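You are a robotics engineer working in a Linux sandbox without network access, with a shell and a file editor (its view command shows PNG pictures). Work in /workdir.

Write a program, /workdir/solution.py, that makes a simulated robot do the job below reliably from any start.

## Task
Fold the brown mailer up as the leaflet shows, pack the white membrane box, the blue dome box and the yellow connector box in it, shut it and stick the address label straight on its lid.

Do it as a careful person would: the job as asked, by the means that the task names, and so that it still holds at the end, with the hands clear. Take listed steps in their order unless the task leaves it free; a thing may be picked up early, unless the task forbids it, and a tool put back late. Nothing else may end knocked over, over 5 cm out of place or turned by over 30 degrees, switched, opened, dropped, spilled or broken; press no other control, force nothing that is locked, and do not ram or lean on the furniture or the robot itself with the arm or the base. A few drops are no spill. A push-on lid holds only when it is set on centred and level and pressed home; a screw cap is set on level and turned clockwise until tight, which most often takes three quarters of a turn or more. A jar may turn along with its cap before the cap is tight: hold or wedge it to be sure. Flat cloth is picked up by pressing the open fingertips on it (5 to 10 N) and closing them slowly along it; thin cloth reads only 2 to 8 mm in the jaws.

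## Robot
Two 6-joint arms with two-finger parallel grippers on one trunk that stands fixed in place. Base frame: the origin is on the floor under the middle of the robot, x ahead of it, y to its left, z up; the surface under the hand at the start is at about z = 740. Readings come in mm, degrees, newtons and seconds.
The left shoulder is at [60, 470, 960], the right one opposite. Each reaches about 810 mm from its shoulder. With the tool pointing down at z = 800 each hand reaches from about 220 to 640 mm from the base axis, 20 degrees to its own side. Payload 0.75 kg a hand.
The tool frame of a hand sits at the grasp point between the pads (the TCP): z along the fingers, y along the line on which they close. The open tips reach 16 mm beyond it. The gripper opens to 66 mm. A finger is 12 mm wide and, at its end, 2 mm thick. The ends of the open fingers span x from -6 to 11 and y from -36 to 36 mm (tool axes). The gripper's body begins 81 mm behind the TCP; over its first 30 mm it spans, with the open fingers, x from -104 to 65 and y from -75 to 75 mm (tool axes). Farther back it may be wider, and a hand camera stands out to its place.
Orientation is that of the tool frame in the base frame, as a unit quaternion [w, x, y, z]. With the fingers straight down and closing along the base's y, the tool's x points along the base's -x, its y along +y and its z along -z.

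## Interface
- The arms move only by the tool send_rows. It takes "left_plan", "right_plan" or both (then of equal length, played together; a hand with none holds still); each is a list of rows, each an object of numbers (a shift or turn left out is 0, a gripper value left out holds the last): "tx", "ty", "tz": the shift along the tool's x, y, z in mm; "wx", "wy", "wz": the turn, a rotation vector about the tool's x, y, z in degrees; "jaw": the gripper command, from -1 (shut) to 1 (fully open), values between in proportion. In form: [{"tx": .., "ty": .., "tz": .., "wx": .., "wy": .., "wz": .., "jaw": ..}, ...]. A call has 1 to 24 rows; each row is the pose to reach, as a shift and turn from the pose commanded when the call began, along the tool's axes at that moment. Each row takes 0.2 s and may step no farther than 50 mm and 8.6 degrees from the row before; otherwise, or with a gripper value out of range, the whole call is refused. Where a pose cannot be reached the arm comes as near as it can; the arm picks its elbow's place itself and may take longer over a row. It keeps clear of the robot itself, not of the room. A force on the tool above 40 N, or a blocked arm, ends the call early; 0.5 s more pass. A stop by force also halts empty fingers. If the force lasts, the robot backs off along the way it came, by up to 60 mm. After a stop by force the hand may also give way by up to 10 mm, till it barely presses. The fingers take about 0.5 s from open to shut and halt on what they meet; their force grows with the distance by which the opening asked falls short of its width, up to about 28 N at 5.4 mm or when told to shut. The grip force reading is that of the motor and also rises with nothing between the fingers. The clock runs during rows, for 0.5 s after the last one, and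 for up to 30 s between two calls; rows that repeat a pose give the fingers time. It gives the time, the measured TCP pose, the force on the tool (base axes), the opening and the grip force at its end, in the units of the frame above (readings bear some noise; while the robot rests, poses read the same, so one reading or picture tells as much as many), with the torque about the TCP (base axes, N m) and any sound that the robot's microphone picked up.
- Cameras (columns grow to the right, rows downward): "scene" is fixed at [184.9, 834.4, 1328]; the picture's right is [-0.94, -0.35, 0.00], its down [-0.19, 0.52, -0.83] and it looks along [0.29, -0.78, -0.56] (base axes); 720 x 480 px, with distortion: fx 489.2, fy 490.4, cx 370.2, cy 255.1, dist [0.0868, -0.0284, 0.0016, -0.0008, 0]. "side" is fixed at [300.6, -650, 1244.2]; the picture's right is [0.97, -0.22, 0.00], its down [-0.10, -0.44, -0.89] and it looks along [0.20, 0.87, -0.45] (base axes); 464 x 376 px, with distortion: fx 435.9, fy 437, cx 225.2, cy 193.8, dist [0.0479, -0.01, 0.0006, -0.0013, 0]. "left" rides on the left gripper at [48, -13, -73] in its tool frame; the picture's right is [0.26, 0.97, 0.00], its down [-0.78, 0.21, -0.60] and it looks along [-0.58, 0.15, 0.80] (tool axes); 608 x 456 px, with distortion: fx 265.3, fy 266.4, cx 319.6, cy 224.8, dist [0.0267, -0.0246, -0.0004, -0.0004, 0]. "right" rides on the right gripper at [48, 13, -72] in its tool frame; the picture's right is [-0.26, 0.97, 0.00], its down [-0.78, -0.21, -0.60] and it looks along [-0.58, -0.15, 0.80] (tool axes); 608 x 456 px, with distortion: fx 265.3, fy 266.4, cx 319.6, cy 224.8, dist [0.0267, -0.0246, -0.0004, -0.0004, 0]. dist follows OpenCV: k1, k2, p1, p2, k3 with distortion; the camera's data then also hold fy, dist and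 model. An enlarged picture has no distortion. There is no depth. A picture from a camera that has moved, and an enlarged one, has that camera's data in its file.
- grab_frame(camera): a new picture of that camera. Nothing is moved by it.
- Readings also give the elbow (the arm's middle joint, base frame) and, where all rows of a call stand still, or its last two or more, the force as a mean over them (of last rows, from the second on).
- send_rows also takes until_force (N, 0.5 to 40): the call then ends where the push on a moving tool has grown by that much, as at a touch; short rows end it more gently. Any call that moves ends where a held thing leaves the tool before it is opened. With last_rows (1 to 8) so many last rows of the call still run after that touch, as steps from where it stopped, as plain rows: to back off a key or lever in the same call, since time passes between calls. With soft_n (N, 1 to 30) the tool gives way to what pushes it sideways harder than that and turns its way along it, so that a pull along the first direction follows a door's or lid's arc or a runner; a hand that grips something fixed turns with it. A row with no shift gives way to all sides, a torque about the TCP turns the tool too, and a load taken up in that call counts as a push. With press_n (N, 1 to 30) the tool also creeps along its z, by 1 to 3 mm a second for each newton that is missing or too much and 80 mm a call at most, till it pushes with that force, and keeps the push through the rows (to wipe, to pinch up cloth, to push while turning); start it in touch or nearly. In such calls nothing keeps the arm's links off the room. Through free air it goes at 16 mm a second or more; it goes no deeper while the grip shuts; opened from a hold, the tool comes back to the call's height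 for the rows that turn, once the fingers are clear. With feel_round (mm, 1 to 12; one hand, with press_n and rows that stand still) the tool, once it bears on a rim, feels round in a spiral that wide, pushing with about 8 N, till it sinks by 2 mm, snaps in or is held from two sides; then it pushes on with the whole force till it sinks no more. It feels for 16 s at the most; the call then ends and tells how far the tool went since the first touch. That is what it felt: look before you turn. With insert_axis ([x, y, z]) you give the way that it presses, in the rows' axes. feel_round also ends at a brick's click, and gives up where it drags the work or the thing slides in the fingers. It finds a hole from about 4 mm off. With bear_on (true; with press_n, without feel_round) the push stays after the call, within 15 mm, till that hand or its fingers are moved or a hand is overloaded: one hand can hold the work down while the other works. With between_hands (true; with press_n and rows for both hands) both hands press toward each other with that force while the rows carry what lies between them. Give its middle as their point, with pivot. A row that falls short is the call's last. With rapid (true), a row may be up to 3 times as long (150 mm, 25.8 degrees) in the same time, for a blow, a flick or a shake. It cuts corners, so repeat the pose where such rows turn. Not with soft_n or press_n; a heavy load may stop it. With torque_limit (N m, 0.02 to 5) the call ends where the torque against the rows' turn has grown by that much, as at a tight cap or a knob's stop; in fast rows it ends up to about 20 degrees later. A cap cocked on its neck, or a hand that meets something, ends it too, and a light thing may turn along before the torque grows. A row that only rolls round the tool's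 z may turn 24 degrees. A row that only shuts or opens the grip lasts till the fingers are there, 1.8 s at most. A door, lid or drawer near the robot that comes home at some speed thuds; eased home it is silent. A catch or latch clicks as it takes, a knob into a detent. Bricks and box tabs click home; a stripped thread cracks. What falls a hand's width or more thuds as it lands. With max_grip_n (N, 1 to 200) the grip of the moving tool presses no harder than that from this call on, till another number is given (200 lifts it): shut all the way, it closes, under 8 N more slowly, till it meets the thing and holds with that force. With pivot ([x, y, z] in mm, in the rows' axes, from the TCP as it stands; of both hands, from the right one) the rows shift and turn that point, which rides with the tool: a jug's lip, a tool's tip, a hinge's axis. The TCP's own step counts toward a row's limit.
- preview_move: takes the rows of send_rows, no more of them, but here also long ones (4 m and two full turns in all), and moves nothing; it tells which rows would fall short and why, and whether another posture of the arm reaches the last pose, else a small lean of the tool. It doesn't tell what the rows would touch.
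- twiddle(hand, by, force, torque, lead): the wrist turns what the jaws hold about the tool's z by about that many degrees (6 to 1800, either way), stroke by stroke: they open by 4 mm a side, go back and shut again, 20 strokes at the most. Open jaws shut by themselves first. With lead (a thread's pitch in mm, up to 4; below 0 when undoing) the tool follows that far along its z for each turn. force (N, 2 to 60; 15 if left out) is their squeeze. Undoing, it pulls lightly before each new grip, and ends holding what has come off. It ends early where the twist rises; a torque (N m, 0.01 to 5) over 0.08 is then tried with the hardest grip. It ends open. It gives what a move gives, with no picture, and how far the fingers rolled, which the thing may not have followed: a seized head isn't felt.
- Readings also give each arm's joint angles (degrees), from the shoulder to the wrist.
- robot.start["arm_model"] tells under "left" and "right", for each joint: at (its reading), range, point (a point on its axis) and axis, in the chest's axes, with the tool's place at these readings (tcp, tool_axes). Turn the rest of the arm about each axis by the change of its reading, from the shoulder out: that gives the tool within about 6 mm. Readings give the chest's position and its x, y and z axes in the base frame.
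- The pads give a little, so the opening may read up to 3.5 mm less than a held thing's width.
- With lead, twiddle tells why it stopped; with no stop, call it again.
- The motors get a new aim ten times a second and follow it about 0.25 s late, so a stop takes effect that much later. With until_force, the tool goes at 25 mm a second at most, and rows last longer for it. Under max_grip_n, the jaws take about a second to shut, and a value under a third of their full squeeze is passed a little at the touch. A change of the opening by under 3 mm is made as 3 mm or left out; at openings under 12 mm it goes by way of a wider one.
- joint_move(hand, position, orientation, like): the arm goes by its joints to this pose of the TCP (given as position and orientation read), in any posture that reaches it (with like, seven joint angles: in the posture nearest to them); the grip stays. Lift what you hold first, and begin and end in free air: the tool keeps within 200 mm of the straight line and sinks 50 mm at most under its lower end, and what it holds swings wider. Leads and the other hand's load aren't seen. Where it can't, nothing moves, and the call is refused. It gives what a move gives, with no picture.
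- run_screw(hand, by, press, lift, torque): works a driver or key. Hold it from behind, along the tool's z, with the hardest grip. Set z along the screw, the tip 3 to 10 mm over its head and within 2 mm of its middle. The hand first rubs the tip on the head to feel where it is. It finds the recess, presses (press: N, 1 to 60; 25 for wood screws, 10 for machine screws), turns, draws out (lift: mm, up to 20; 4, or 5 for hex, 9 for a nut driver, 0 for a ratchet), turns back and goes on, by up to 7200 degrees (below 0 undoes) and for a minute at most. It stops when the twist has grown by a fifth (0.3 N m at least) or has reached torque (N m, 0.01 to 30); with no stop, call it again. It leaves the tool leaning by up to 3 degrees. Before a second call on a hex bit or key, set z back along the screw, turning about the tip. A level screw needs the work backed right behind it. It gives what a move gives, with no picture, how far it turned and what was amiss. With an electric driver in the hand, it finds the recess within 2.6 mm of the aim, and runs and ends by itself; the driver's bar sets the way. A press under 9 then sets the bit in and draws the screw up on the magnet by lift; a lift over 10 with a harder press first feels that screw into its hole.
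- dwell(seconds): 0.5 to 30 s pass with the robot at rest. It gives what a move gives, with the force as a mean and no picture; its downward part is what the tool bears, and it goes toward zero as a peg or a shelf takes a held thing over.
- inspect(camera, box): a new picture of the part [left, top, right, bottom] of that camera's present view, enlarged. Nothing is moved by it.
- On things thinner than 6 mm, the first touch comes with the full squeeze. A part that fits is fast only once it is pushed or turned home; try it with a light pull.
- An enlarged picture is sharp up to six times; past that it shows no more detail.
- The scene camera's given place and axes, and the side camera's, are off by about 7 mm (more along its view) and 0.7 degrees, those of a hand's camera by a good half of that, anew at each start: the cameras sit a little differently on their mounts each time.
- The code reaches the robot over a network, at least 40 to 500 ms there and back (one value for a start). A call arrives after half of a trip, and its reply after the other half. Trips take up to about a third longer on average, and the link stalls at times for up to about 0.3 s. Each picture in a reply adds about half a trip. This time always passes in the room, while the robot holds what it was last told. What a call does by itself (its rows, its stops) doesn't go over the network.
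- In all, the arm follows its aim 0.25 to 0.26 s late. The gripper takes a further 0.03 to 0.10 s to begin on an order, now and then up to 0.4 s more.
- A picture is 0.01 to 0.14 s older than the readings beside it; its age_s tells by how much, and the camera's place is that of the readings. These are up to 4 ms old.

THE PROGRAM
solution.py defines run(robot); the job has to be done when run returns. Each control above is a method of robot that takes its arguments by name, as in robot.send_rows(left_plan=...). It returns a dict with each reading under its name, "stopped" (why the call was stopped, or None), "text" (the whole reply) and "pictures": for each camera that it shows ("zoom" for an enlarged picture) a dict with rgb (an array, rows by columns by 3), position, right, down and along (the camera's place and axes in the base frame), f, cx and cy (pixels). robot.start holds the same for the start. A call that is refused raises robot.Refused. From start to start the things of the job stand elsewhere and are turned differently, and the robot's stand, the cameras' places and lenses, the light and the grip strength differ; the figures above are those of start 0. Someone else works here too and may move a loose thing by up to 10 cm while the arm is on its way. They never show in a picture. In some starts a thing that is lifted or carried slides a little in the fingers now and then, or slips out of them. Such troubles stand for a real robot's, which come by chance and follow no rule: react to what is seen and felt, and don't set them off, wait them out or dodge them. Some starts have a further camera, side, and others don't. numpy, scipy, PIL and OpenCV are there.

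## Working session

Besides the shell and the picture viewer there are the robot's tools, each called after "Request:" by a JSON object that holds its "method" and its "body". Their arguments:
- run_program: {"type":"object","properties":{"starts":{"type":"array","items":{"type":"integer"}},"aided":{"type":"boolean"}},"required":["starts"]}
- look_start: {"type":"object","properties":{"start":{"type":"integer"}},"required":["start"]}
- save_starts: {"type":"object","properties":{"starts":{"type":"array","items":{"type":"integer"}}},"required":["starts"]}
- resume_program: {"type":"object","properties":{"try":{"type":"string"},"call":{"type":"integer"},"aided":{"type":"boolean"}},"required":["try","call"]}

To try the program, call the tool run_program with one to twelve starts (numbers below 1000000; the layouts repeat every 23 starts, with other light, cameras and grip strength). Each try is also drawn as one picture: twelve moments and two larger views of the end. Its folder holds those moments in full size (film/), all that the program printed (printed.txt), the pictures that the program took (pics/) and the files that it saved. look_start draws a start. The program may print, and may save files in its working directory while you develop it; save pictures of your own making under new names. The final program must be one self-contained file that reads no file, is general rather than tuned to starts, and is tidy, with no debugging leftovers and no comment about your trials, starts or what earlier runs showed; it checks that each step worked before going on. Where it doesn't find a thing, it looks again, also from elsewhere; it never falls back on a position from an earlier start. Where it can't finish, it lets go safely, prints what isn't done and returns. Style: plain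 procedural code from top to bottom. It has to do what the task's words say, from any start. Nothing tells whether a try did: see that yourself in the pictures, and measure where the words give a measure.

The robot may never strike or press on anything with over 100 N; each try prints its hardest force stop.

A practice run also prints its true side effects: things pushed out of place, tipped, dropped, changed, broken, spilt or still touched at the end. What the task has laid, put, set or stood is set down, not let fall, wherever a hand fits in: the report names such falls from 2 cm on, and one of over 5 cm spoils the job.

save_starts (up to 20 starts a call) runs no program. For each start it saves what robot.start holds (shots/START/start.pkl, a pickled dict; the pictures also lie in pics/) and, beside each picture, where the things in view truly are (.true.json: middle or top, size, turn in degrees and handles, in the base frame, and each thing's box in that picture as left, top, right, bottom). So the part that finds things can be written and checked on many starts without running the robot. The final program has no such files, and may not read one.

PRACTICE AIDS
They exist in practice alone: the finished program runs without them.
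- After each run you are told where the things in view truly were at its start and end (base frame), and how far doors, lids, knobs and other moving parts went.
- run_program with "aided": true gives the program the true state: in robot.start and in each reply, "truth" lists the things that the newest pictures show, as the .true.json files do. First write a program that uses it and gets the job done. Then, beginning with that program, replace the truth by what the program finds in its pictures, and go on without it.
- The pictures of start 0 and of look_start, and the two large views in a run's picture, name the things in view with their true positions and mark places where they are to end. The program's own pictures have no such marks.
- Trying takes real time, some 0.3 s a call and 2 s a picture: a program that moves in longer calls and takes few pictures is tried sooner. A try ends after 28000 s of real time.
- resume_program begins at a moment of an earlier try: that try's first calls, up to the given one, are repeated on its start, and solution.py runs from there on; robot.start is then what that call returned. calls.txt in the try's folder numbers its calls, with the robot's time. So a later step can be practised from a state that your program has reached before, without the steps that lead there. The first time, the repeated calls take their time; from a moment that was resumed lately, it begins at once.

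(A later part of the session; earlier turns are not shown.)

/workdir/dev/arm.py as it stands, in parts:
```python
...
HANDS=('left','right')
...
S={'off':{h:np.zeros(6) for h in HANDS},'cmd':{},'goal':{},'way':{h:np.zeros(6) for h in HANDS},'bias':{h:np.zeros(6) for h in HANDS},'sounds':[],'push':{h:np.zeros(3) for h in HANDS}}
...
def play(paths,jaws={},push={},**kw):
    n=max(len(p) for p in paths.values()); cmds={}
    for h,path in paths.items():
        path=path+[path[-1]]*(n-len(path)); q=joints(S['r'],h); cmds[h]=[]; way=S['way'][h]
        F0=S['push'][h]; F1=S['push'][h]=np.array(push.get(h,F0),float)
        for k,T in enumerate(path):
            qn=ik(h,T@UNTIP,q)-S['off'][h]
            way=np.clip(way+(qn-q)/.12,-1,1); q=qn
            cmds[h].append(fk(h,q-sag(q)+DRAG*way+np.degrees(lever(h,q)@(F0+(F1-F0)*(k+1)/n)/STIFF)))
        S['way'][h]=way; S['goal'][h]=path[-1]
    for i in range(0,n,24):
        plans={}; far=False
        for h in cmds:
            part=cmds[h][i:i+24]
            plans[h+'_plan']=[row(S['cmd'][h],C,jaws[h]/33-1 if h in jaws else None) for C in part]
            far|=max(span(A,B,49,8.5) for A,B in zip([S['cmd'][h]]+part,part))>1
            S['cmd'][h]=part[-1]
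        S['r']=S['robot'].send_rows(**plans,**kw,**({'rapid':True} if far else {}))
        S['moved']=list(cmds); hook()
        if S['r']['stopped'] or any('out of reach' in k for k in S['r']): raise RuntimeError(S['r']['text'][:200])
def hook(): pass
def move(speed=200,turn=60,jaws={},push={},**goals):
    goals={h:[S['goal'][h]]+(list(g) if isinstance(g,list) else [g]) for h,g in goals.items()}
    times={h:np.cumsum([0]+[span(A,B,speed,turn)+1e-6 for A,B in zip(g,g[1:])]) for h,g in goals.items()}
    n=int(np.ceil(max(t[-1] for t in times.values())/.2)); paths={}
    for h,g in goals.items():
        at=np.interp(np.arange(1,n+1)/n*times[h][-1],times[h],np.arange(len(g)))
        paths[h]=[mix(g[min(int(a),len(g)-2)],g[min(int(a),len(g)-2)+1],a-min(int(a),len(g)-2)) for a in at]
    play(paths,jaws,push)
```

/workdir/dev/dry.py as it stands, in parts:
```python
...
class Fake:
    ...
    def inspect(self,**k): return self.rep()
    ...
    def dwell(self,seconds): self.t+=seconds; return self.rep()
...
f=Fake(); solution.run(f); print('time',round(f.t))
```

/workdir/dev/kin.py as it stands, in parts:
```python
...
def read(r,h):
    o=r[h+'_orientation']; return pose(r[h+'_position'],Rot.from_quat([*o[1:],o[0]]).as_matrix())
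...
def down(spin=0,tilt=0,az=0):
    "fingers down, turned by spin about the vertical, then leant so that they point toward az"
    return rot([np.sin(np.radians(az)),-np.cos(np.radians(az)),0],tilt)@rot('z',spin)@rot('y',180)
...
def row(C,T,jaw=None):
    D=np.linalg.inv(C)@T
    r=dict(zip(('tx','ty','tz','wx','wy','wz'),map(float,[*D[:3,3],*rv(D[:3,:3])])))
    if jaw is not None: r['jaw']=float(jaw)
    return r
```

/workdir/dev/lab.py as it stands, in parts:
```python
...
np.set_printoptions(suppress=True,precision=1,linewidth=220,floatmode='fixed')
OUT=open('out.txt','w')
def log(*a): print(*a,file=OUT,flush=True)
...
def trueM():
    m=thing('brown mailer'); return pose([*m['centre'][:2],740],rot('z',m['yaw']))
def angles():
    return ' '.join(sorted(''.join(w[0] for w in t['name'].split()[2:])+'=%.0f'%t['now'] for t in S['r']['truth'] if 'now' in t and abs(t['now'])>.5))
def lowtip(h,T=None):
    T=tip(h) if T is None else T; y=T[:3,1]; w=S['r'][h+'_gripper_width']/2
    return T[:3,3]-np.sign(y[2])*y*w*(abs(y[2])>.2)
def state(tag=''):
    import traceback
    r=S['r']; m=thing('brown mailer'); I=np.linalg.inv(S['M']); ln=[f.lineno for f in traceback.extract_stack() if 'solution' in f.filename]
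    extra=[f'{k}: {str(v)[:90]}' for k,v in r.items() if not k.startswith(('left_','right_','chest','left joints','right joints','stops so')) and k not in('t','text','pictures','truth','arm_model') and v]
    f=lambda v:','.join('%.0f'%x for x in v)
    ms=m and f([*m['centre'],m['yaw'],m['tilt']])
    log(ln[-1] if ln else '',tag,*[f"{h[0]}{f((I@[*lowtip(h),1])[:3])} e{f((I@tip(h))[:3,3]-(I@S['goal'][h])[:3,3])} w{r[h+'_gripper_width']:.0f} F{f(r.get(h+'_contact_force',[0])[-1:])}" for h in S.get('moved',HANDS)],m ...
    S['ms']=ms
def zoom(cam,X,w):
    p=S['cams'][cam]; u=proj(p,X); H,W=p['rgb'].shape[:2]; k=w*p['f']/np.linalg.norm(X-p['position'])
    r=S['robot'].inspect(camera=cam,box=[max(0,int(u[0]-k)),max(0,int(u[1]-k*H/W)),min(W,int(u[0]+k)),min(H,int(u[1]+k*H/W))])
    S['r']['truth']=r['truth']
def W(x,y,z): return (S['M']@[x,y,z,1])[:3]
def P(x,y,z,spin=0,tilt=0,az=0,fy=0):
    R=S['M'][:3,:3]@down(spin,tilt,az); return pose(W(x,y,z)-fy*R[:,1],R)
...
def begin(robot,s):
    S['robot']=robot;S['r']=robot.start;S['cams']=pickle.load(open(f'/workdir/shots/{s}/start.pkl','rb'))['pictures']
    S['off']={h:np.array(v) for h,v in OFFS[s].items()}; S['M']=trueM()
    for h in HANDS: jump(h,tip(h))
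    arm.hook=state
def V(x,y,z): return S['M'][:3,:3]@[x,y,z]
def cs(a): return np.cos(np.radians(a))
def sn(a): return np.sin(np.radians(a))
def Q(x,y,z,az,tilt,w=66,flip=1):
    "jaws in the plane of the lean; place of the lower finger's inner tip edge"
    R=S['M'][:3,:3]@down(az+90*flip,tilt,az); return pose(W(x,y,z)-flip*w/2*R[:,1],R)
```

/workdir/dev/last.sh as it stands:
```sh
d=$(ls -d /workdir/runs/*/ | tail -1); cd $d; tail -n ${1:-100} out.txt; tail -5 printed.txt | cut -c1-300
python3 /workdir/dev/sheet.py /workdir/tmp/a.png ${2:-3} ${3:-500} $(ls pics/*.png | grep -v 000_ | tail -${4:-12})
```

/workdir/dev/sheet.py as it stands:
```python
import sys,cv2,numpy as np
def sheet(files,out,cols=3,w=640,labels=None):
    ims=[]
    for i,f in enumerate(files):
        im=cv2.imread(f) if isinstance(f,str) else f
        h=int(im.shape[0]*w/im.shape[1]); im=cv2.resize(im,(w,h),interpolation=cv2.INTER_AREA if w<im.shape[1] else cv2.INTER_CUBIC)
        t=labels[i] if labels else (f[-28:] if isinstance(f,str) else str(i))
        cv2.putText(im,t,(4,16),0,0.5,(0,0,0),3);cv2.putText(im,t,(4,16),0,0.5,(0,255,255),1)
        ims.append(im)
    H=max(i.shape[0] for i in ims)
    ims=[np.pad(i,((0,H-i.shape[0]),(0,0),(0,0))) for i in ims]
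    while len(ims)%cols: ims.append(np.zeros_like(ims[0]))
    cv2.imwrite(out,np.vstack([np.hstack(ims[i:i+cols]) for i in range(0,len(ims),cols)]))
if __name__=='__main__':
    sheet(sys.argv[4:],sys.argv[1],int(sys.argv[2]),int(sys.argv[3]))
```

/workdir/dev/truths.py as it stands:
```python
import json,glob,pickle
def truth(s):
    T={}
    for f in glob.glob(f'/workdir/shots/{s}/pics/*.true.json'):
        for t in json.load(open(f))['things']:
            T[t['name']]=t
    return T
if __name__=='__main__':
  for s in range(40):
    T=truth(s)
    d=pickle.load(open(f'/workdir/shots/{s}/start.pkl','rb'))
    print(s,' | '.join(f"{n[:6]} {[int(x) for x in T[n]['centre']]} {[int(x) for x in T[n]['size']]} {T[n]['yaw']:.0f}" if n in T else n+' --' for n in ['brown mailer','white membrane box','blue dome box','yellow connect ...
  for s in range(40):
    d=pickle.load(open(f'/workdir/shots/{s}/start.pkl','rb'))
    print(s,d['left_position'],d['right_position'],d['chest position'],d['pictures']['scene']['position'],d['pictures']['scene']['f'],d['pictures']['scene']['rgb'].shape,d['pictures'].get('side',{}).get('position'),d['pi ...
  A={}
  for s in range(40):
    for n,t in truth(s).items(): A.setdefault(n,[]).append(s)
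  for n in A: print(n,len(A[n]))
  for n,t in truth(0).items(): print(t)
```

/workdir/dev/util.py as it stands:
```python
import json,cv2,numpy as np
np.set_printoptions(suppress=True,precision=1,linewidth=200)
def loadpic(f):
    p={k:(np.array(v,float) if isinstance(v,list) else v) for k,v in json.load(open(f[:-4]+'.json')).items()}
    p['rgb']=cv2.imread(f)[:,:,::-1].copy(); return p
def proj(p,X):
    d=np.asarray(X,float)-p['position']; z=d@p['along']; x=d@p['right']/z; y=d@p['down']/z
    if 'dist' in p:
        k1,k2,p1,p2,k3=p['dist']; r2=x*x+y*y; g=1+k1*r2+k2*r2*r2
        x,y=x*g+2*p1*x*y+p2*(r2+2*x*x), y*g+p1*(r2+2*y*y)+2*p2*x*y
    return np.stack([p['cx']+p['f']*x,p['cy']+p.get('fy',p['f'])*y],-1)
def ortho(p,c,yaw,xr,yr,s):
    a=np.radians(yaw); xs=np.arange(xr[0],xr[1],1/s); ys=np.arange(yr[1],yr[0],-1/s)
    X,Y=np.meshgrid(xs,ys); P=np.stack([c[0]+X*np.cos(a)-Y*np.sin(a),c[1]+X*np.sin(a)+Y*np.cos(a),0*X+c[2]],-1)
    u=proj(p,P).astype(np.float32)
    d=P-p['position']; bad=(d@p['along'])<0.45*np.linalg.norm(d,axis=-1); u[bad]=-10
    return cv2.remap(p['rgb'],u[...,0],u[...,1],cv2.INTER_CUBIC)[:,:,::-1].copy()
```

```bash
cd /workdir; sh dev/last.sh 100 3 520
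```

```text
8  l-26,17,29 e-1,2,-1 w50 F2 r26,-110,28 e0,-2,-2 w66 F0 395,18,741,-88,0 
9  l-25,16,7 e-0,1,1 w50 F1 r23,-105,5 e-1,-1,-1 w66 F2  
10  l-25,17,6 e-0,2,1 w50 F27  
front 3
13  r25,-102,0 e-0,-0,-1 w66 F1  
14  r23,-102,0 e-2,0,-0 w66 F5  
15  r23,-98,0 e-2,-0,0 w66 F7  
17  r24,-95,0 e-1,2,0 w66 F5  
17  r26,-95,0 e1,2,-1 w66 F-2  
17  r27,-95,0 e2,2,-1 w66 F-2  
17  r28,-95,1 e3,2,-2 w66 F-3  
17  r28,-96,0 e3,2,-3 w66 F-2  
17  r28,-96,0 e3,2,-5 w66 F-4  
17  r33,-85,5 e9,12,-3 w66 F-1  
17  r36,-85,10 e12,10,-4 w66 F-3  
front 7
13  r25,-101,0 e0,1,-1 w66 F3  
14  r25,-101,0 e-1,1,-0 w65 F8  
15  r26,-94,0 e1,4,0 w66 F6 397,18,741,-87,0 low=1
17  r26,-93,0 e1,4,0 w66 F5  low=1
17  r28,-93,0 e3,5,-1 w66 F-1  low=1
17  r29,-93,0 e4,5,-1 w66 F-2  low=1
17  r29,-93,0 e4,5,-2 w66 F-2  low=1
17  r30,-93,0 e5,5,-3 w66 F-3  low=1
17  r31,-92,1 e6,5,-4 w66 F-2 398,18,741,-86,0 low=1
17  r32,-92,3 e7,5,-6 w66 F-4  fw=1 low=1
17  r32,-92,6 e7,4,-8 w66 F-4 398,19,741,-86,0 fw=5 low=1
19  r26,-107,58 e1,-2,-2 w66 F-2  low=1
ear
22  r141,-70,7 e0,0,-1 w66 F2  low=1
23  r141,-69,1 e1,1,1 w65 F14  low=1
25  r138,-67,1 e5,4,1 w65 F17  low=1
27  r131,-70,1 e-2,-0,1 w66 F4  low=1
27  r132,-73,2 e-2,-3,-1 w66 F-3  low=1 rfe=1
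27  r131,-74,6 e-2,-4,-2 w66 F-4  low=1 rfe=5
27  r127,-78,12 e-4,-8,-3 w66 F-2 398,19,741,-87,0 low=1 rfe=1
27  r121,-76,24 e-5,-6,-2 w66 F-2 397,19,741,-87,0 low=1
27  r115,-75,31 e-3,-5,-3 w66 F-3  low=1
29  r135,-71,29 e0,-0,-1 w66 F-3  low=1
30  r126,-64,1 e16,8,-0 w66 F2 401,24,741,-87,0 low=1 stopped: stopped in row 6 (left hand): the force on the tool passed its limit at 40 N (the readings stopped in row 6 (left hand): the force on the tool passed its limit at 40 N (the readings are from after the stop); the
left_orientation: [0.255, 0.66, 0.671, -0.221]
left_contact_force: [-1.4, 2.5, 4.3]
left_moment: [0.0, -0.07, 0.08]
left_gripper_width: 49.9
left_grip_force
```

```bash
cd /workdir; python3 - <<'E'
s=open('dev/arm.py').read()
s=s.replace("""[row(S['cmd'][h],C,jaws[h]/33-1 if h in jaws else None) for C in part]""","""[row(S['cmd'][h],C,np.interp(i+k+1,[0,n],[was[h],jaws[h]])/33-1 if h in jaws else None) for k,C in enumerate(part)]""")
s=s.replace("""    for i in range(0,n,24):""","""    was={h:S['r'][h+'_gripper_width'] for h in HANDS}
    for i in range(0,n,24):""")
s=s.replace("def move(speed=200,turn=60,jaws={},push={},**goals):","def move(speed=200,turn=60,jaws={},push={},kw={},**goals):").replace("play(paths,jaws,push)\n","play(paths,jaws,push,**kw)\n")
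open('dev/arm.py','w').write(s)
E
cat > solution.py <<'E'
import sys
sys.path.insert(0,'/workdir/dev')
from lab import *
def run(robot):
    begin(robot,12)
    L=lambda z:P(-15,10,z,0,40,0)
    R=lambda y,z,t=40,w=66:Q(25,y,z,90,t,w)
    move(left=L(30),right=R(-108,30),jaws={'left':50})
    move(left=L(6),right=R(-103,4),speed=50)
    L0=L(5); N=8; H=-17
    move(left=L0,right=R(-102,0),push={'left':[0,0,H],'right':V(0,0,-2)},speed=20)
    move(left=L0,right=R(-97.5,0),push={'right':V(0,N,-2),'left':V(0,-.6*N,H)},speed=10)
    def arc(a): move(right=R(-48.5-49*cs(a),49*sn(a)),speed=25,push={'right':V(0,N*cs(a)+2*sn(a),2*cs(a)-N*sn(a))})
    for a in (15,30,45,55): arc(a)
    move(left=L0,right=R(-92,38),push={'right':V(0,0,0),'left':[0,0,H]},speed=20)
    move(right=[R(-102,25),R(-100,5)],speed=50)
    S['M']=trueM()
    G=lambda a,w=0,r=20:R(-48.5-r*cs(a),1.5+r*sn(a),90-a,w)
    move(right=[R(-75,5),G(50,69)],speed=50)
    move(left=L(40),push={'left':[0,0,0]},speed=50)
    move(left=P(-150,10,80,0,40,0))
    move(right=G(50),jaws={'right':0},speed=30)
    zoom('scene',W(0,-50,20),130)
    move(right=G(50),push={'right':[0,0,-3]})
    for a in (70,90,112): move(right=[G(a-10),G(a)],turn=30)
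    zoom('scene',W(0,-50,20),130)
    move(right=[G(100),G(88)],turn=30,push={'right':[0,0,0]})
    move(right=G(88),jaws={'right':40})
    move(right=G(88,0,80))
    zoom('scene',W(0,-50,20),130)
    S['M']=trueM(); log('ear')
    E=lambda x,z,y=68,t=50:Q(x,y,z,180,t,flip=-1)
    L=lambda z:P(-40,10,z,0,40,0)
    move(left=[P(-100,10,70,0,40,0),L(30),L(6)],right=[P(130,-70,90,135,20,135),E(145,70),E(141,8)])
    L0=L(5); N=6
    move(left=L0,right=E(139,0),push={'right':V(0,0,-1),'left':[0,0,H]},speed=20)
    move(left=L0,right=E(133.5,0),push={'right':V(-N,0,-1),'left':V(.6*N,0,H)},speed=10)
    for a in (15,30,45,60):
        move(right=E(89.8+43.7*cs(a),43.7*sn(a)),speed=25,push={'right':V(-N*cs(a)-sn(a),0,cs(a)-N*sn(a))})
    zoom('scene',W(90,50,20),100)
    move(left=L0,right=E(125,40),push={'right':V(0,0,0),'left':[0,0,H]},speed=20)
    move(right=[E(138,25),E(135,4),E(110,2)],speed=50)
    for x in (95,90,85,80): move(right=E(x,1,78),speed=20)
    zoom('scene',W(90,50,20),100)
    for a in (10,20,30,45,60):
        move(right=E(78,30*sn(a),48.5+30*cs(a)),speed=20)
    zoom('scene',W(90,50,20),100)
    move(right=[E(78,3,80),E(140,5,80)],speed=50)
    zoom('scene',W(90,50,20),100)
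E
python3 dev/dry.py 12
```

```text
line | [8] | right rail-platform 13
line | [9] | right rail-platform 14
line | [12] | right rail-platform -3
line | [15] | hands d405-rail 12
line | [19] | hands d405-rail 14
line | [25] | right joint-[ 51.0  71.0  26.0  17.0  97.0 -41.0] -2
line | [27] | right joint-[ 53.0  65.0  39.0  13.0  88.0 -41.0] 11
time 57
```

```bash
cd /workdir; python3 - <<'E'
s=open('dev/lab.py').read()
s=s.replace("def Q(x,y,z,az,tilt,w=66,flip=1):","def Q(x,y,z,az,tilt,w=66,flip=1,lean=0):").replace("@down(az+90*flip,tilt,az); return","@down(az+90*flip,tilt,az)@rot('y',-lean); return")
open('dev/lab.py','w').write(s)
s=open('solution.py').read()
s=s.replace("R=lambda y,z,t=40,w=66:Q(25,y,z,90,t,w)","R=lambda y,z,t=36,w=66,lean=0:Q(25,y,z,90,t,w,1,lean)").replace("90-a,w)","90-a,w,15)").replace("[R(-75,5),G(50,69)]","[R(-80,6,lean=15),G(50,69)]").replace("P(-15,10,z,0,40,0)","P(-25,10,z,0,45,0)")
s=s.replace("""    move(right=[R(-80,6,lean=15),G(50,69)],speed=50)
    move(left=L(40),push={'left':[0,0,0]},speed=50)
    move(left=P(-150,10,80,0,40,0))
""","""    move(left=L(40),push={'left':[0,0,0]},speed=50)
    move(left=P(-150,10,80,0,40,0))
    move(right=[R(-80,6,lean=15),G(50,69)],speed=50)
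""")
open('solution.py','w').write(s)
E
python3 dev/dry.py 12
```

```text
line | [12] | right rail-platform -0
time 57
```

Request:
{"method": "run_program", "body": {"starts": [12], "aided": true}}

```text
start 12: the program ran to its end; ended at 55 s after 49 calls; force stops 0; side effects: pk box is still touched; picture: runs/015_start12/film.png
truly, at the start (base frame, mm): brown mailer middle [395.0, 18.0, 741.0], turned -88.0 degrees; white membrane box middle [310.0, 208.0, 748.0], turned -102.0 degrees; brown mailer inside top [399.0, 18.0, 743.0], turned -88.0 degrees; blue dome box middle [494.0, 276.0, 748.0], turned -14.0 degrees; yellow connector box middle [623.0, 177.0, 748.0], turned -95.0 degrees; address label middle [299.0, -358.0, 815.0], turned -80.0 degrees; brown mailer right front ear middle [328.0, -95.0, 741.0], turned to -0.0 degrees (shut 90.0, open 0.0); brown mailer right outer wall middle [400.0, -100.0, 741.0], turned to -0.0 degrees (shut 90.0, open 0.0); brown mailer right wall top middle [401.0, -128.0, 741.0], turned to 0.0 degrees (shut 90.0, open 0.0); brown mailer right inner wall middle [402.0, -155.0, 741.0], turned to 0.0 degrees (shut 90.0, open 0.0); brown mailer front wall middle [322.0, 15.0, 741.0], turned to 0.0 degrees (shut 90.0, open 0.0); brown mailer right back ear middle [471.0, -90.0, 741.0], turned to 0.0 degrees (shut 90.0, open 0.0); brown mailer back wall middle [468.0, 21.0, 741.0], turned to -0.0 degrees (shut 90.0, open 0.0); brown mailer left inner wall middle [388.0, 191.0, 741.0], turned to 0.0 degrees (shut 90.0, open 0.0); brown mailer left wall top middle [389.0, 164.0, 741.0], turned to 0.0 degrees (shut 90.0, open 0.0); brown mailer right lid wing middle [544.0, -76.0, 741.0], turned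 to 0.0 degrees (shut 90.0, open 0.0)
truly, at the end (base frame, mm): brown mailer middle [401.0, 19.0, 741.0], turned -86.0 degrees; white membrane box middle [310.0, 208.0, 748.0], turned -102.0 degrees; brown mailer inside top [405.0, 19.0, 743.0], turned -86.0 degrees; blue dome box middle [494.0, 276.0, 748.0], turned -14.0 degrees; yellow connector box middle [623.0, 177.0, 748.0], turned -95.0 degrees; address label middle [299.0, -358.0, 815.0], turned -80.0 degrees; brown mailer right back ear middle [480.0, -87.0, 742.0], turned to 0.2 degrees (shut 90.0, open 0.0); brown mailer left outer wall middle [392.0, 137.0, 742.0], turned to 0.3 degrees (shut 90.0, open 0.0); brown mailer back wall middle [474.0, 24.0, 741.0], turned to 0.0 degrees (shut 90.0, open 0.0); brown mailer right lid wing middle [552.0, -70.0, 742.0], turned to 0.0 degrees (shut 90.0, open 0.0); brown mailer right wall top middle [411.0, -127.0, 742.0], turned to -0.0 degrees (shut 90.0, open 0.0); brown mailer right outer wall middle [409.0, -99.0, 742.0], turned to 0.1 degrees (shut 90.0, open 0.0); brown mailer left back ear middle [464.0, 134.0, 741.0], turned to 0.0 degrees (shut 90.0, open 0.0); brown mailer right inner wall middle [413.0, -154.0, 742.0], turned to -0.0 degrees (shut 90.0, open 0.0); brown mailer front wall middle [328.0, 14.0, 742.0], turned to 0.0 degrees (shut 90.0, open 0.0); brown mailer left wall top middle [391.0, 164.0, 742.0], turned to -0.0 degrees (shut 90.0, open 0.0)
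truly, parts that move: brown mailer right front ear turns from 90 (shut) to 0 (open) degrees: -0 at the start, -0 to 0.2 on the way, 0.2 at the end; brown mailer right outer wall turns from 90 (shut) to 0 (open) degrees: -0 at the start, -0 to 0.2 on the way, 0.1 at the end; brown mailer right wall top turns from 90 (shut) to 0 (open) degrees: 0 at the start, 0 to 0 on the way, -0 at the end; brown mailer right inner wall turns from 90 (shut) to 0 (open) degrees: 0 at the start, 0 to 0 on the way, -0 at the end; brown mailer front wall turns from 90 (shut) to 0 (open) degrees: 0 at the start, 0 to 0.2 on the way, 0 at the end; brown mailer right back ear turns from 90 (shut) to 0 (open) degrees: 0 at the start, 0 to 0.2 on the way, 0.2 at the end; brown mailer back wall turns from 90 (shut) to 0 (open) degrees: -0 at the start, -0 to 0.1 on the way, 0 at the end; brown mailer left inner wall turns from 90 (shut) to 0 (open) degrees: 0 at the start, 0 to 0 on the way, -0 at the end
```

```bash
cd /workdir; sh dev/last.sh 100 3 520 | cut -c1-200
```

```text
8  l-25,11,27 e0,1,-3 w49 F2 r25,-108,31 e-0,0,1 w66 F1 395,18,741,-88,0 
9  l-25,13,7 e0,3,1 w49 F4 r23,-103,5 e-2,-0,1 w66 F2 396,17,741,-88,0 
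11  l-25,13,6 e-0,3,1 w49 F30 r24,-103,-0 e-1,-1,-0 w66 F5  
12  l-25,13,6 e-0,3,1 w49 F22 r27,-94,0 e3,3,0 w66 F2 396,17,741,-87,0 
13  r49,-56,15 e26,40,2 w66 F-3  
13  r48,-55,22 e25,35,-2 w66 F-2  
13  r46,-52,30 e23,31,-5 w66 F-3  
13  r46,-51,34 e22,26,-7 w66 F-3  
15  l-25,13,6 e-0,3,1 w49 F26 r26,-93,35 e0,-1,-3 w66 F-3  
16  r23,-101,5 e-2,-1,0 w66 F2  
19  l-28,8,34 e-3,-2,-6 w49 F-3 393,20,742,-87,0 
20  l-149,9,79 e1,-1,-1 w49 F-3  
21  r25,-62,16 e0,-2,-1 w66 F-2 399,20,742,-86,0 
22  r27,-62,16 e2,-0,-1 w0 F1  
24  r28,-62,12 e3,-1,-5 w0 F2  
25  r31,-56,14 e6,-1,-6 w0 F1  
25  r28,-50,18 e3,-1,-4 w0 F1  
25  r27,-40,16 e2,1,-4 w0 F1  
27  r25,-50,19 e0,-1,-3 w0 F-1  
28  r26,-50,18 e1,-1,-3 w40 F-2  
29  r25,-50,80 e-0,2,-1 w40 F-4  
ear
34  l-40,9,7 e0,-1,1 w49 F3 r134,70,19 e1,2,1 w40 F2 400,20,741,-86,0 
36  l-39,11,6 e1,1,1 w49 F24 r133,70,8 e2,2,-2 w40 F2 401,19,741,-86,0 
37  l-39,10,6 e1,0,1 w49 F23 r97,47,11 e-28,-22,1 w40 F2  
39  r98,45,20 e-26,-24,-1 w40 F-2  
39  r95,47,28 e-24,-22,-4 w40 F-2  
39  r92,48,34 e-20,-20,-7 w40 F-2  
39  r89,52,39 e-15,-16,-9 w40 F-3  
41  l-39,11,6 e1,1,1 w49 F25 r117,67,47 e1,-1,-3 w40 F-2  
42  r103,69,10 e1,1,-2 w40 F2  
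43  r88,79,10 e1,1,-1 w40 F2  
43  r82,81,11 e1,3,-0 w40 F2  
43  r77,80,11 e0,2,-0 w40 F3  
43  r72,79,10 e0,1,-1 w40 F2  
46  r72,78,10 e2,0,-5 w40 F-3  
46  r71,75,15 e2,-2,-5 w40 F-3  
46  r72,74,20 e2,0,-5 w40 F-3  
46  r71,70,27 e1,1,-5 w40 F-3  
46  r70,64,32 e1,0,-4 w40 F-2  
48  r132,79,12 e1,-1,-2 w40 F-3  
```

```bash
cd /workdir; python3 - <<'E'
s=open('dev/lab.py').read()
s=s.replace("'=%.0f'%t['now']","'='+S.get('fmt','%.0f')%t['now']").replace("""{h[0]}{f((I@[*lowtip(h),1])[:3])}""","""{h[0]}{','.join(S.get('fmt','%.0f')%x for x in (I@[*lowtip(h),1])[:3])}""")
s+='''def dwell(t):
    S['r']=S['robot'].dwell(seconds=t); state('dwell')
def hzoom(h,box=(100,120,540,450)):
    S['robot'].inspect(camera=h,box=list(box))
'''
open('dev/lab.py','w').write(s)
E
cat > solution.py <<'E'
import sys
sys.path.insert(0,'/workdir/dev')
from lab import *
def run(robot):
    begin(robot,12); S['fmt']='%.1f'
    L=lambda z:P(-25,10,z,0,45,0)
    R=lambda y,z,t=42,w=66,lean=0:Q(25,y,z,90,t,w,1,lean)
    move(left=L(30),right=R(-108,30),jaws={'left':50})
    move(left=L(6),right=R(-103,4),speed=50)
    L0=L(5); N=7; H=-17
    move(left=L0,right=R(-102,0),push={'left':[0,0,H],'right':V(0,0,-2)},speed=20)
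    move(left=L0,right=R(-97.5,0),push={'right':V(0,N,-2),'left':V(0,-.6*N,H)},speed=10)
    hzoom('right')
    def arc(a): move(right=R(-48.5-49*cs(a),49*sn(a)),speed=25,push={'right':V(0,N*cs(a),-N*sn(a))})
    for a in (8,12,16): arc(a)
    for t in (.5,1): dwell(t)
    hzoom('right')
    for a in (19,22,25,28,32): arc(a)
    move(left=L0,right=R(-105,60),push={'right':V(0,0,0),'left':[0,0,H]},speed=50)
    S['M']=trueM(); log('ear')
    E=lambda x,z,y=-68,t=50:Q(x,y,z,180,t,flip=-1)
    move(right=[P(130,-70,90,135,20,135),E(145,70),E(141,8)])
    N=6
    move(left=L0,right=E(139,0),push={'right':V(0,0,-1),'left':[0,0,H]},speed=20)
    move(left=L0,right=E(133.5,0),push={'right':V(-N,0,-1),'left':V(.6*N,0,H)},speed=10)
    hzoom('right')
    def arc(a): move(right=E(89.8+43.7*cs(a),43.7*sn(a)),speed=25,push={'right':V(-N*cs(a),0,-N*sn(a))})
    for a in (5,10,15): arc(a)
    for t in (.5,1): dwell(t)
    hzoom('right')
    for a in (20,25,30,40,50): arc(a)
E
python3 dev/dry.py 12
```

```text
line | [8] | right rail-platform 11
line | [9] | right rail-platform 12
line | [12] | right rail-platform 1
time 33
```

Request:
{"method": "run_program", "body": {"starts": [12], "aided": true}}

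```text
start 12: the program ran to its end; ended at 33 s after 34 calls; force stops 0; side effects: pk box is still touched; pk box right front ear is still touched; picture: runs/016_start12/film.png
truly, at the start (base frame, mm): brown mailer middle [395.0, 18.0, 741.0], turned -88.0 degrees; white membrane box middle [310.0, 208.0, 748.0], turned -102.0 degrees; brown mailer inside top [399.0, 18.0, 743.0], turned -88.0 degrees; blue dome box middle [494.0, 276.0, 748.0], turned -14.0 degrees; yellow connector box middle [623.0, 177.0, 748.0], turned -95.0 degrees; address label middle [299.0, -358.0, 815.0], turned -80.0 degrees; brown mailer right front ear middle [328.0, -95.0, 741.0], turned to -0.0 degrees (shut 90.0, open 0.0); brown mailer right outer wall middle [400.0, -100.0, 741.0], turned to -0.0 degrees (shut 90.0, open 0.0); brown mailer right wall top middle [401.0, -128.0, 741.0], turned to 0.0 degrees (shut 90.0, open 0.0); brown mailer right inner wall middle [402.0, -155.0, 741.0], turned to 0.0 degrees (shut 90.0, open 0.0); brown mailer front wall middle [322.0, 15.0, 741.0], turned to 0.0 degrees (shut 90.0, open 0.0); brown mailer right back ear middle [471.0, -90.0, 741.0], turned to 0.0 degrees (shut 90.0, open 0.0); brown mailer back wall middle [468.0, 21.0, 741.0], turned to -0.0 degrees (shut 90.0, open 0.0); brown mailer left inner wall middle [388.0, 191.0, 741.0], turned to 0.0 degrees (shut 90.0, open 0.0); brown mailer left wall top middle [389.0, 164.0, 741.0], turned to 0.0 degrees (shut 90.0, open 0.0); brown mailer right lid wing middle [544.0, -76.0, 741.0], turned to 0.0 degrees (shut 90.0, open 0.0)
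truly, at the end (base frame, mm): brown mailer middle [397.0, 17.0, 741.0], turned -87.0 degrees; white membrane box middle [310.0, 208.0, 748.0], turned -102.0 degrees; brown mailer inside top [401.0, 17.0, 743.0], turned -87.0 degrees; blue dome box middle [494.0, 276.0, 748.0], turned -14.0 degrees; yellow connector box middle [623.0, 177.0, 748.0], turned -95.0 degrees; address label middle [299.0, -358.0, 815.0], turned -80.0 degrees; brown mailer right front ear middle [331.0, -93.0, 754.0], turned to 38.4 degrees (shut 90.0, open 0.0); brown mailer back wall middle [470.0, 20.0, 742.0], turned to 0.2 degrees (shut 90.0, open 0.0); brown mailer left outer wall middle [391.0, 134.0, 742.0], turned to 0.8 degrees (shut 90.0, open 0.0); brown mailer front wall middle [324.0, 13.0, 741.0], turned to 0.0 degrees (shut 90.0, open 0.0); brown mailer right outer wall middle [403.0, -101.0, 742.0], turned to 0.2 degrees (shut 90.0, open 0.0); brown mailer left back ear middle [463.0, 131.0, 742.0], turned to 0.1 degrees (shut 90.0, open 0.0); brown mailer right wall top middle [404.0, -129.0, 742.0], turned to -0.0 degrees (shut 90.0, open 0.0); brown mailer right inner wall middle [405.0, -156.0, 742.0], turned to -0.0 degrees (shut 90.0, open 0.0); brown mailer left wall top middle [390.0, 162.0, 742.0], turned to -0.0 degrees (shut 90.0, open 0.0); brown mailer left front ear middle [320.0, 124.0, 742.0], turned to 0.0 degrees (shut 90.0, open 0.0)
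truly, parts that move: brown mailer right front ear turns from 90 (shut) to 0 (open) degrees: -0 at the start, -0 to 38.4 on the way, 38.4 at the end; brown mailer right outer wall turns from 90 (shut) to 0 (open) degrees: -0 at the start, -0 to 0.3 on the way, 0.2 at the end; brown mailer right wall top turns from 90 (shut) to 0 (open) degrees: 0 at the start, 0 to 0 on the way, -0 at the end; brown mailer right inner wall turns from 90 (shut) to 0 (open) degrees: 0 at the start, 0 to 0 on the way, -0 at the end; brown mailer front wall turns from 90 (shut) to 0 (open) degrees: 0 at the start, 0 to 0.2 on the way, 0 at the end; brown mailer right back ear turns from 90 (shut) to 0 (open) degrees: 0 at the start, 0 to 0 on the way, 0 at the end; brown mailer back wall turns from 90 (shut) to 0 (open) degrees: -0 at the start, -0 to 0.3 on the way, 0.2 at the end; brown mailer left inner wall turns from 90 (shut) to 0 (open) degrees: 0 at the start, 0 to 0 on the way, -0 at the end
```

```bash
cd /workdir; sh dev/last.sh 100 2 700 | cut -c1-200
```

```text
8  l-24.8,11.0,27.5 e0,1,-3 w49 F2 r24.8,-108.1,30.3 e-0,0,0 w66 F1 395,18,741,-88,0 
9  l-25.2,12.6,6.9 e-0,3,1 w49 F4 r23.9,-103.2,4.5 e-1,-0,0 w66 F2 396,17,741,-88,0 
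11  l-25.0,13.2,6.2 e-0,3,1 w49 F28 r23.7,-102.9,0.3 e-1,-1,0 w66 F8  
12  l-25.4,13.5,6.2 e-0,3,1 w49 F23 r27.7,-92.7,0.2 e3,5,0 w66 F7 397,17,741,-87,0 low=0.9
14  r40.8,-73.1,6.9 e17,24,0 w66 F-2  low=0.8
14  r45.4,-65.6,8.4 e22,31,-2 w66 F-3  low=0.8
14  r45.5,-66.9,10.1 e22,29,-3 w66 F-4  low=0.8
16 dwell r45.5,-66.9,10.3 e22,29,-3 w66 F-2  low=0.8
16 dwell r45.4,-67.0,10.6 e22,29,-3 w66 F-3  low=0.8
14  r44.8,-67.2,11.0 e21,28,-5 w66 F-3  low=0.8
14  r43.6,-66.4,13.8 e20,28,-5 w66 F-3  low=0.8
14  r43.8,-67.0,15.6 e20,26,-5 w66 F-3  low=0.8
14  r42.8,-66.9,18.1 e19,25,-5 w66 F-3  low=0.8
14  r42.4,-66.1,21.0 e18,24,-5 w66 F-3  low=0.8
19  l-25.5,12.4,6.0 e-1,2,1 w49 F26 r27.1,-107.5,58.2 e2,-2,-2 w66 F-2  low=0.8
ear
22  r141.1,-67.5,7.5 e-0,0,-1 w66 F0  low=0.8
24  l-26.1,11.3,5.9 e-0,3,1 w49 F28 r139.0,-68.1,0.6 e0,0,0 w65 F12  low=0.8
25  l-26.2,11.1,5.9 e-0,3,1 w49 F27 r131.9,-68.2,1.1 e-1,-0,1 w66 F6  low=0.8
27  r131.8,-68.9,4.6 e-1,-1,1 w66 F-2  low=0.8 rfe=4.6
27  r131.3,-70.5,7.1 e-1,-3,-0 w66 F-3  low=0.8 rfe=7.8
27  r130.8,-70.7,10.1 e-1,-3,-1 w66 F-4  low=0.8 rfe=11.6
29 dwell r130.7,-71.0,10.3 e-1,-3,-1 w66 F-3  low=0.8 rfe=11.6
29 dwell r131.0,-71.7,10.6 e-1,-4,-1 w66 F-3  low=0.8 rfe=11.7
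27  r129.5,-72.4,13.9 e-1,-4,-1 w66 F-3  low=0.8 rfe=15.9
27  r128.8,-72.2,16.1 e-1,-4,-3 w66 F-2  low=0.8 rfe=18.9
27  r128.1,-72.3,18.0 e0,-4,-4 w66 F-1  low=0.8 rfe=21.6
27  r125.0,-72.4,24.0 e1,-4,-4 w66 F-0  low=0.8 rfe=30.6
27  r121.5,-72.4,29.1 e3,-4,-5 w66 F5  low=0.8 rfe=38.3
```

View /workdir/tmp/a.png

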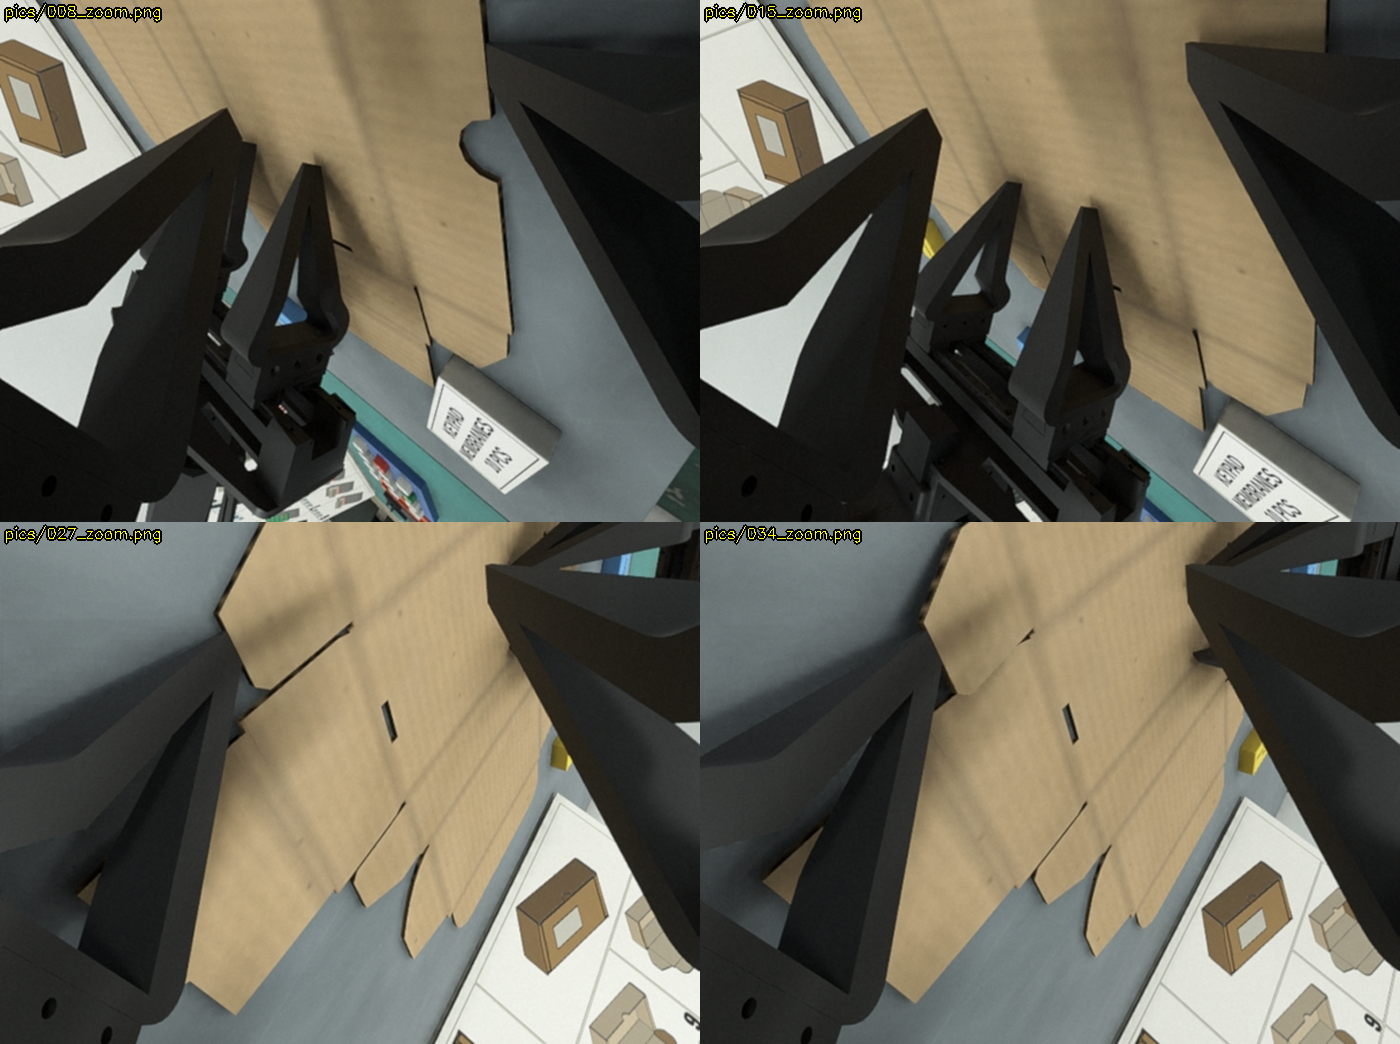

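```bash
cd /workdir
python3 - <<'E'
s=open('dev/lab.py').read()
s=s.replace("""    S['ms']=ms
""","""    S['ms']=ms
    pickle.dump((r['t'],{k:v for k,v in S.items() if k not in('robot','r','cams')}),KEEP); KEEP.flush()
""").replace("OUT=open('out.txt','w')","OUT=open('out.txt','w'); KEEP=open('states.pkl','wb')")
s+='''def resume(robot,run):
    S['robot']=robot;S['r']=robot.start;S['cams']=pickle.load(open(f'/workdir/shots/{run.split("start")[1]}/start.pkl','rb'))['pictures']
    f=open(f'/workdir/runs/{run}/states.pkl','rb'); A=[]
    while f.peek(1): A.append(pickle.load(f))
    t,st=min(A,key=lambda a:abs(a[0]-robot.start['t'])); S.update(st); log('resumed',t,robot.start['t']); arm.hook=state
'''
open('dev/lab.py','w').write(s)
E
cat > solution.py <<'E'
import sys
sys.path.insert(0,'/workdir/dev')
from lab import *
def run(robot):
    begin(robot,12)
    L=lambda z:P(-25,10,z,0,45,0)
    E=lambda x,z,y=-68,t=50,w=66:Q(x,y,z,180,t,w,flip=-1)
    move(left=L(30),right=E(145,30),jaws={'left':50})
    move(left=L(6),right=E(141,5),speed=50)
    L0=L(5); N=6; H=-17
    for sy in (-1,1):
        S['M']=trueM()
        move(right=[E(150,25,68*sy),E(141,5,68*sy)])
        move(left=L0,right=E(139,0,68*sy),push={'right':V(0,0,-1),'left':[0,0,H]},speed=20)
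        move(left=L0,right=E(133.5,0,68*sy),push={'right':V(-N,0,-1),'left':V(.6*N,0,H)},speed=10)
        for a in (15,35,50,65): move(right=E(89.8+43.7*cs(a),43.7*sn(a),68*sy),speed=25,push={'right':V(-N*cs(a)-sn(a),0,cs(a)-N*sn(a))})
        move(left=L0,right=E(125,42,68*sy),push={'right':V(0,0,0),'left':[0,0,H]},speed=20)
        move(right=[E(138,25,70*sy),E(135,4,74*sy),E(110,2,76*sy)],speed=50)
        for x in (95,90,85,80): move(right=E(x,1.5,78*sy),speed=20)
        zoom('scene',W(90,50*sy,20),100)
        for a in (10,20,30,45,60,70):
            move(right=E(78,30*sn(a),sy*(48.5+30*cs(a))),speed=20)
        zoom('scene',W(90,50*sy,20),100)
        move(right=[E(78,15,78*sy),E(78,4,82*sy),E(150,5,82*sy),E(150,25,82*sy)],speed=50)
        zoom('scene',W(90,50*sy,20),100)
E
python3 dev/dry.py 12
```

```text
time 59
```

Request:
{"method": "run_program", "body": {"starts": [12], "aided": true}}

```text
start 12: the program crashed; ended at 9 s after 7 calls; force stops 1, the hardest at 40 N; side effects: pk box is still touched; pk box right front ear is still touched; picture: runs/017_start12/film.png
truly, at the start (base frame, mm): brown mailer middle [395.0, 18.0, 741.0], turned -88.0 degrees; white membrane box middle [310.0, 208.0, 748.0], turned -102.0 degrees; brown mailer inside top [399.0, 18.0, 743.0], turned -88.0 degrees; blue dome box middle [494.0, 276.0, 748.0], turned -14.0 degrees; yellow connector box middle [623.0, 177.0, 748.0], turned -95.0 degrees; address label middle [299.0, -358.0, 815.0], turned -80.0 degrees; brown mailer right front ear middle [328.0, -95.0, 741.0], turned to -0.0 degrees (shut 90.0, open 0.0); brown mailer right outer wall middle [400.0, -100.0, 741.0], turned to -0.0 degrees (shut 90.0, open 0.0); brown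 mailer right wall top middle [401.0, -128.0, 741.0], turned to 0.0 degrees (shut 90.0, open 0.0); brown mailer right inner wall middle [402.0, -155.0, 741.0], turned to 0.0 degrees (shut 90.0, open 0.0); brown mailer front wall middle [322.0, 15.0, 741.0], turned to 0.0 degrees (shut 90.0, open 0.0); brown mailer right back ear middle [471.0, -90.0, 741.0], turned to 0.0 degrees (shut 90.0, open 0.0); brown mailer back wall middle [468.0, 21.0, 741.0], turned to -0.0 degrees (shut 90.0, open 0.0); brown mailer left inner wall middle [388.0, 191.0, 741.0], turned to 0.0 degrees (shut 90.0, open 0.0); brown mailer left wall top middle [389.0, 164.0, 741.0], turned to 0.0 degrees (shut 90.0, open 0.0); brown mailer right lid wing middle [544.0, -76.0, 741.0], turned to 0.0 degrees (shut 90.0, open 0.0)
truly, at the end (base frame, mm): brown mailer middle [396.0, 17.0, 741.0], turned -88.0 degrees; white membrane box middle [310.0, 208.0, 748.0], turned -102.0 degrees; brown mailer inside top [400.0, 17.0, 743.0], turned -88.0 degrees; blue dome box middle [494.0, 276.0, 748.0], turned -14.0 degrees; yellow connector box middle [623.0, 177.0, 748.0], turned -95.0 degrees; address label middle [299.0, -358.0, 815.0], turned -80.0 degrees; brown mailer right front ear middle [329.0, -96.0, 742.0], turned to -0.0 degrees (shut 90.0, open 0.0); brown mailer back wall middle [469.0, 20.0, 742.0], turned to 0.1 degrees (shut 90.0, open 0.0); brown mailer right outer wall middle [400.0, -101.0, 742.0], turned to 0.0 degrees (shut 90.0, open 0.0); brown mailer right wall top middle [401.0, -129.0, 742.0], turned to -0.0 degrees (shut 90.0, open 0.0); brown mailer left outer wall middle [391.0, 135.0, 742.0], turned to 0.4 degrees (shut 90.0, open 0.0); brown mailer right inner wall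 middle [402.0, -156.0, 742.0], turned to -0.0 degrees (shut 90.0, open 0.0); brown mailer front wall middle [323.0, 14.0, 742.0], turned to 0.0 degrees (shut 90.0, open 0.0); brown mailer left back ear middle [463.0, 130.0, 742.0], turned to 0.0 degrees (shut 90.0, open 0.0); brown mailer left wall top middle [390.0, 163.0, 742.0], turned to -0.0 degrees (shut 90.0, open 0.0); brown mailer left front ear middle [320.0, 125.0, 742.0], turned to 0.1 degrees (shut 90.0, open 0.0)
truly, parts that move: brown mailer right front ear turns from 90 (shut) to 0 (open) degrees: -0 at the start, -0 to -0 on the way, -0 at the end; brown mailer right outer wall turns from 90 (shut) to 0 (open) degrees: -0 at the start, -0 to -0 on the way, 0 at the end; brown mailer right wall top turns from 90 (shut) to 0 (open) degrees: 0 at the start, 0 to 0 on the way, -0 at the end; brown mailer right inner wall turns from 90 (shut) to 0 (open) degrees: 0 at the start, 0 to 0 on the way, -0 at the end; brown mailer front wall turns from 90 (shut) to 0 (open) degrees: 0 at the start, 0 to 0 on the way, 0 at the end; brown mailer right back ear turns from 90 (shut) to 0 (open) degrees: 0 at the start, 0 to 0 on the way, 0 at the end; brown mailer back wall turns from 90 (shut) to 0 (open) degrees: -0 at the start, -0 to 0.1 on the way, 0.1 at the end; brown mailer left inner wall turns from 90 (shut) to 0 (open) degrees: 0 at the start, 0 to 0 on the way, 0 at the end
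Traceback (most recent call last):
  File "solution.py", line 15, in run
    move(left=L0,right=E(133.5,0,68*sy),push={'right':V(-N,0,-1),'left':V(.6*N,0,H)},speed=10)
    ~~~~^^^^^^^^^^^^^^^^^^^^^^^^^^^^^^^^^^^^^^^^^^^^^^^^^^^^^^^^^^^^^^^^^^^^^^^^^^^^^^^^^^^^^^
  File "/workdir/dev/arm.py", line 52, in move
    play(paths,jaws,push,**kw)
    ~~~~^^^^^^^^^^^^^^^^^^^^^^
  File "/workdir/dev/arm.py", line 43, in play
    if S['r']['stopped'] or any('out of reach' in k for k in S['r']): raise RuntimeError(S['r']['text'][:200])
                                                                      ^^^^^^^^^^^^^^^^^^^^^^^^^^^^^^^^^^^^^^^^
RuntimeError: t: 9.0
left_position: [409.5, 54.1, 758.9]
left_orientation: [0.287, 0.652, 0.655, -0.251]
left_contact_force: [-1.3, 2.5, 6.2]
left_moment: [0.06, -0.01, 0.0]
left_gripper_width: 49.0
left_grip_force
```

```bash
cd /workdir; sh dev/last.sh 100 3 500 | cut -c1-200
```

```text
8  l-25,11,27 e0,1,-3 w49 F2 r146,-69,29 e1,-1,-1 w66 F1 395,18,741,-88,0 
9  l-25,13,7 e-0,3,1 w49 F4 r141,-67,4 e0,1,-1 w66 F2 396,17,741,-88,0 
13  r142,-67,4 e0,1,-1 w66 F1  
14  l-26,13,6 e1,4,1 w49 F29 r141,-66,1 e2,2,1 w65 F4  
15  l-26,12,7 e0,3,2 w49 F6 r132,-69,1 e-2,-1,1 w66 F2   stopped: stopped in row 3 (left hand): the force on the tool passed its limit at 40 N (the readings stopped in row 3 (left hand): the force on 
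left_orientation: [0.287, 0.652, 0.655, -0.251]
left_contact_force: [-1.3, 2.5, 6.2]
left_moment: [0.06, -0.01, 0.0]
left_gripper_width: 49.0
left_grip_forceTraceback (most recent call last):
  File "/workdir/dev/sheet.py", line 15, in <module>
    sheet(sys.argv[4:],sys.argv[1],int(sys.argv[2]),int(sys.argv[3]))
    ~~~~~^^^^^^^^^^^^^^^^^^^^^^^^^^^^^^^^^^^^^^^^^^^^^^^^^^^^^^^^^^^^
  File "/workdir/dev/sheet.py", line 10, in sheet
    H=max(i.shape[0] for i in ims)
ValueError: max() iterable argument is empty
```

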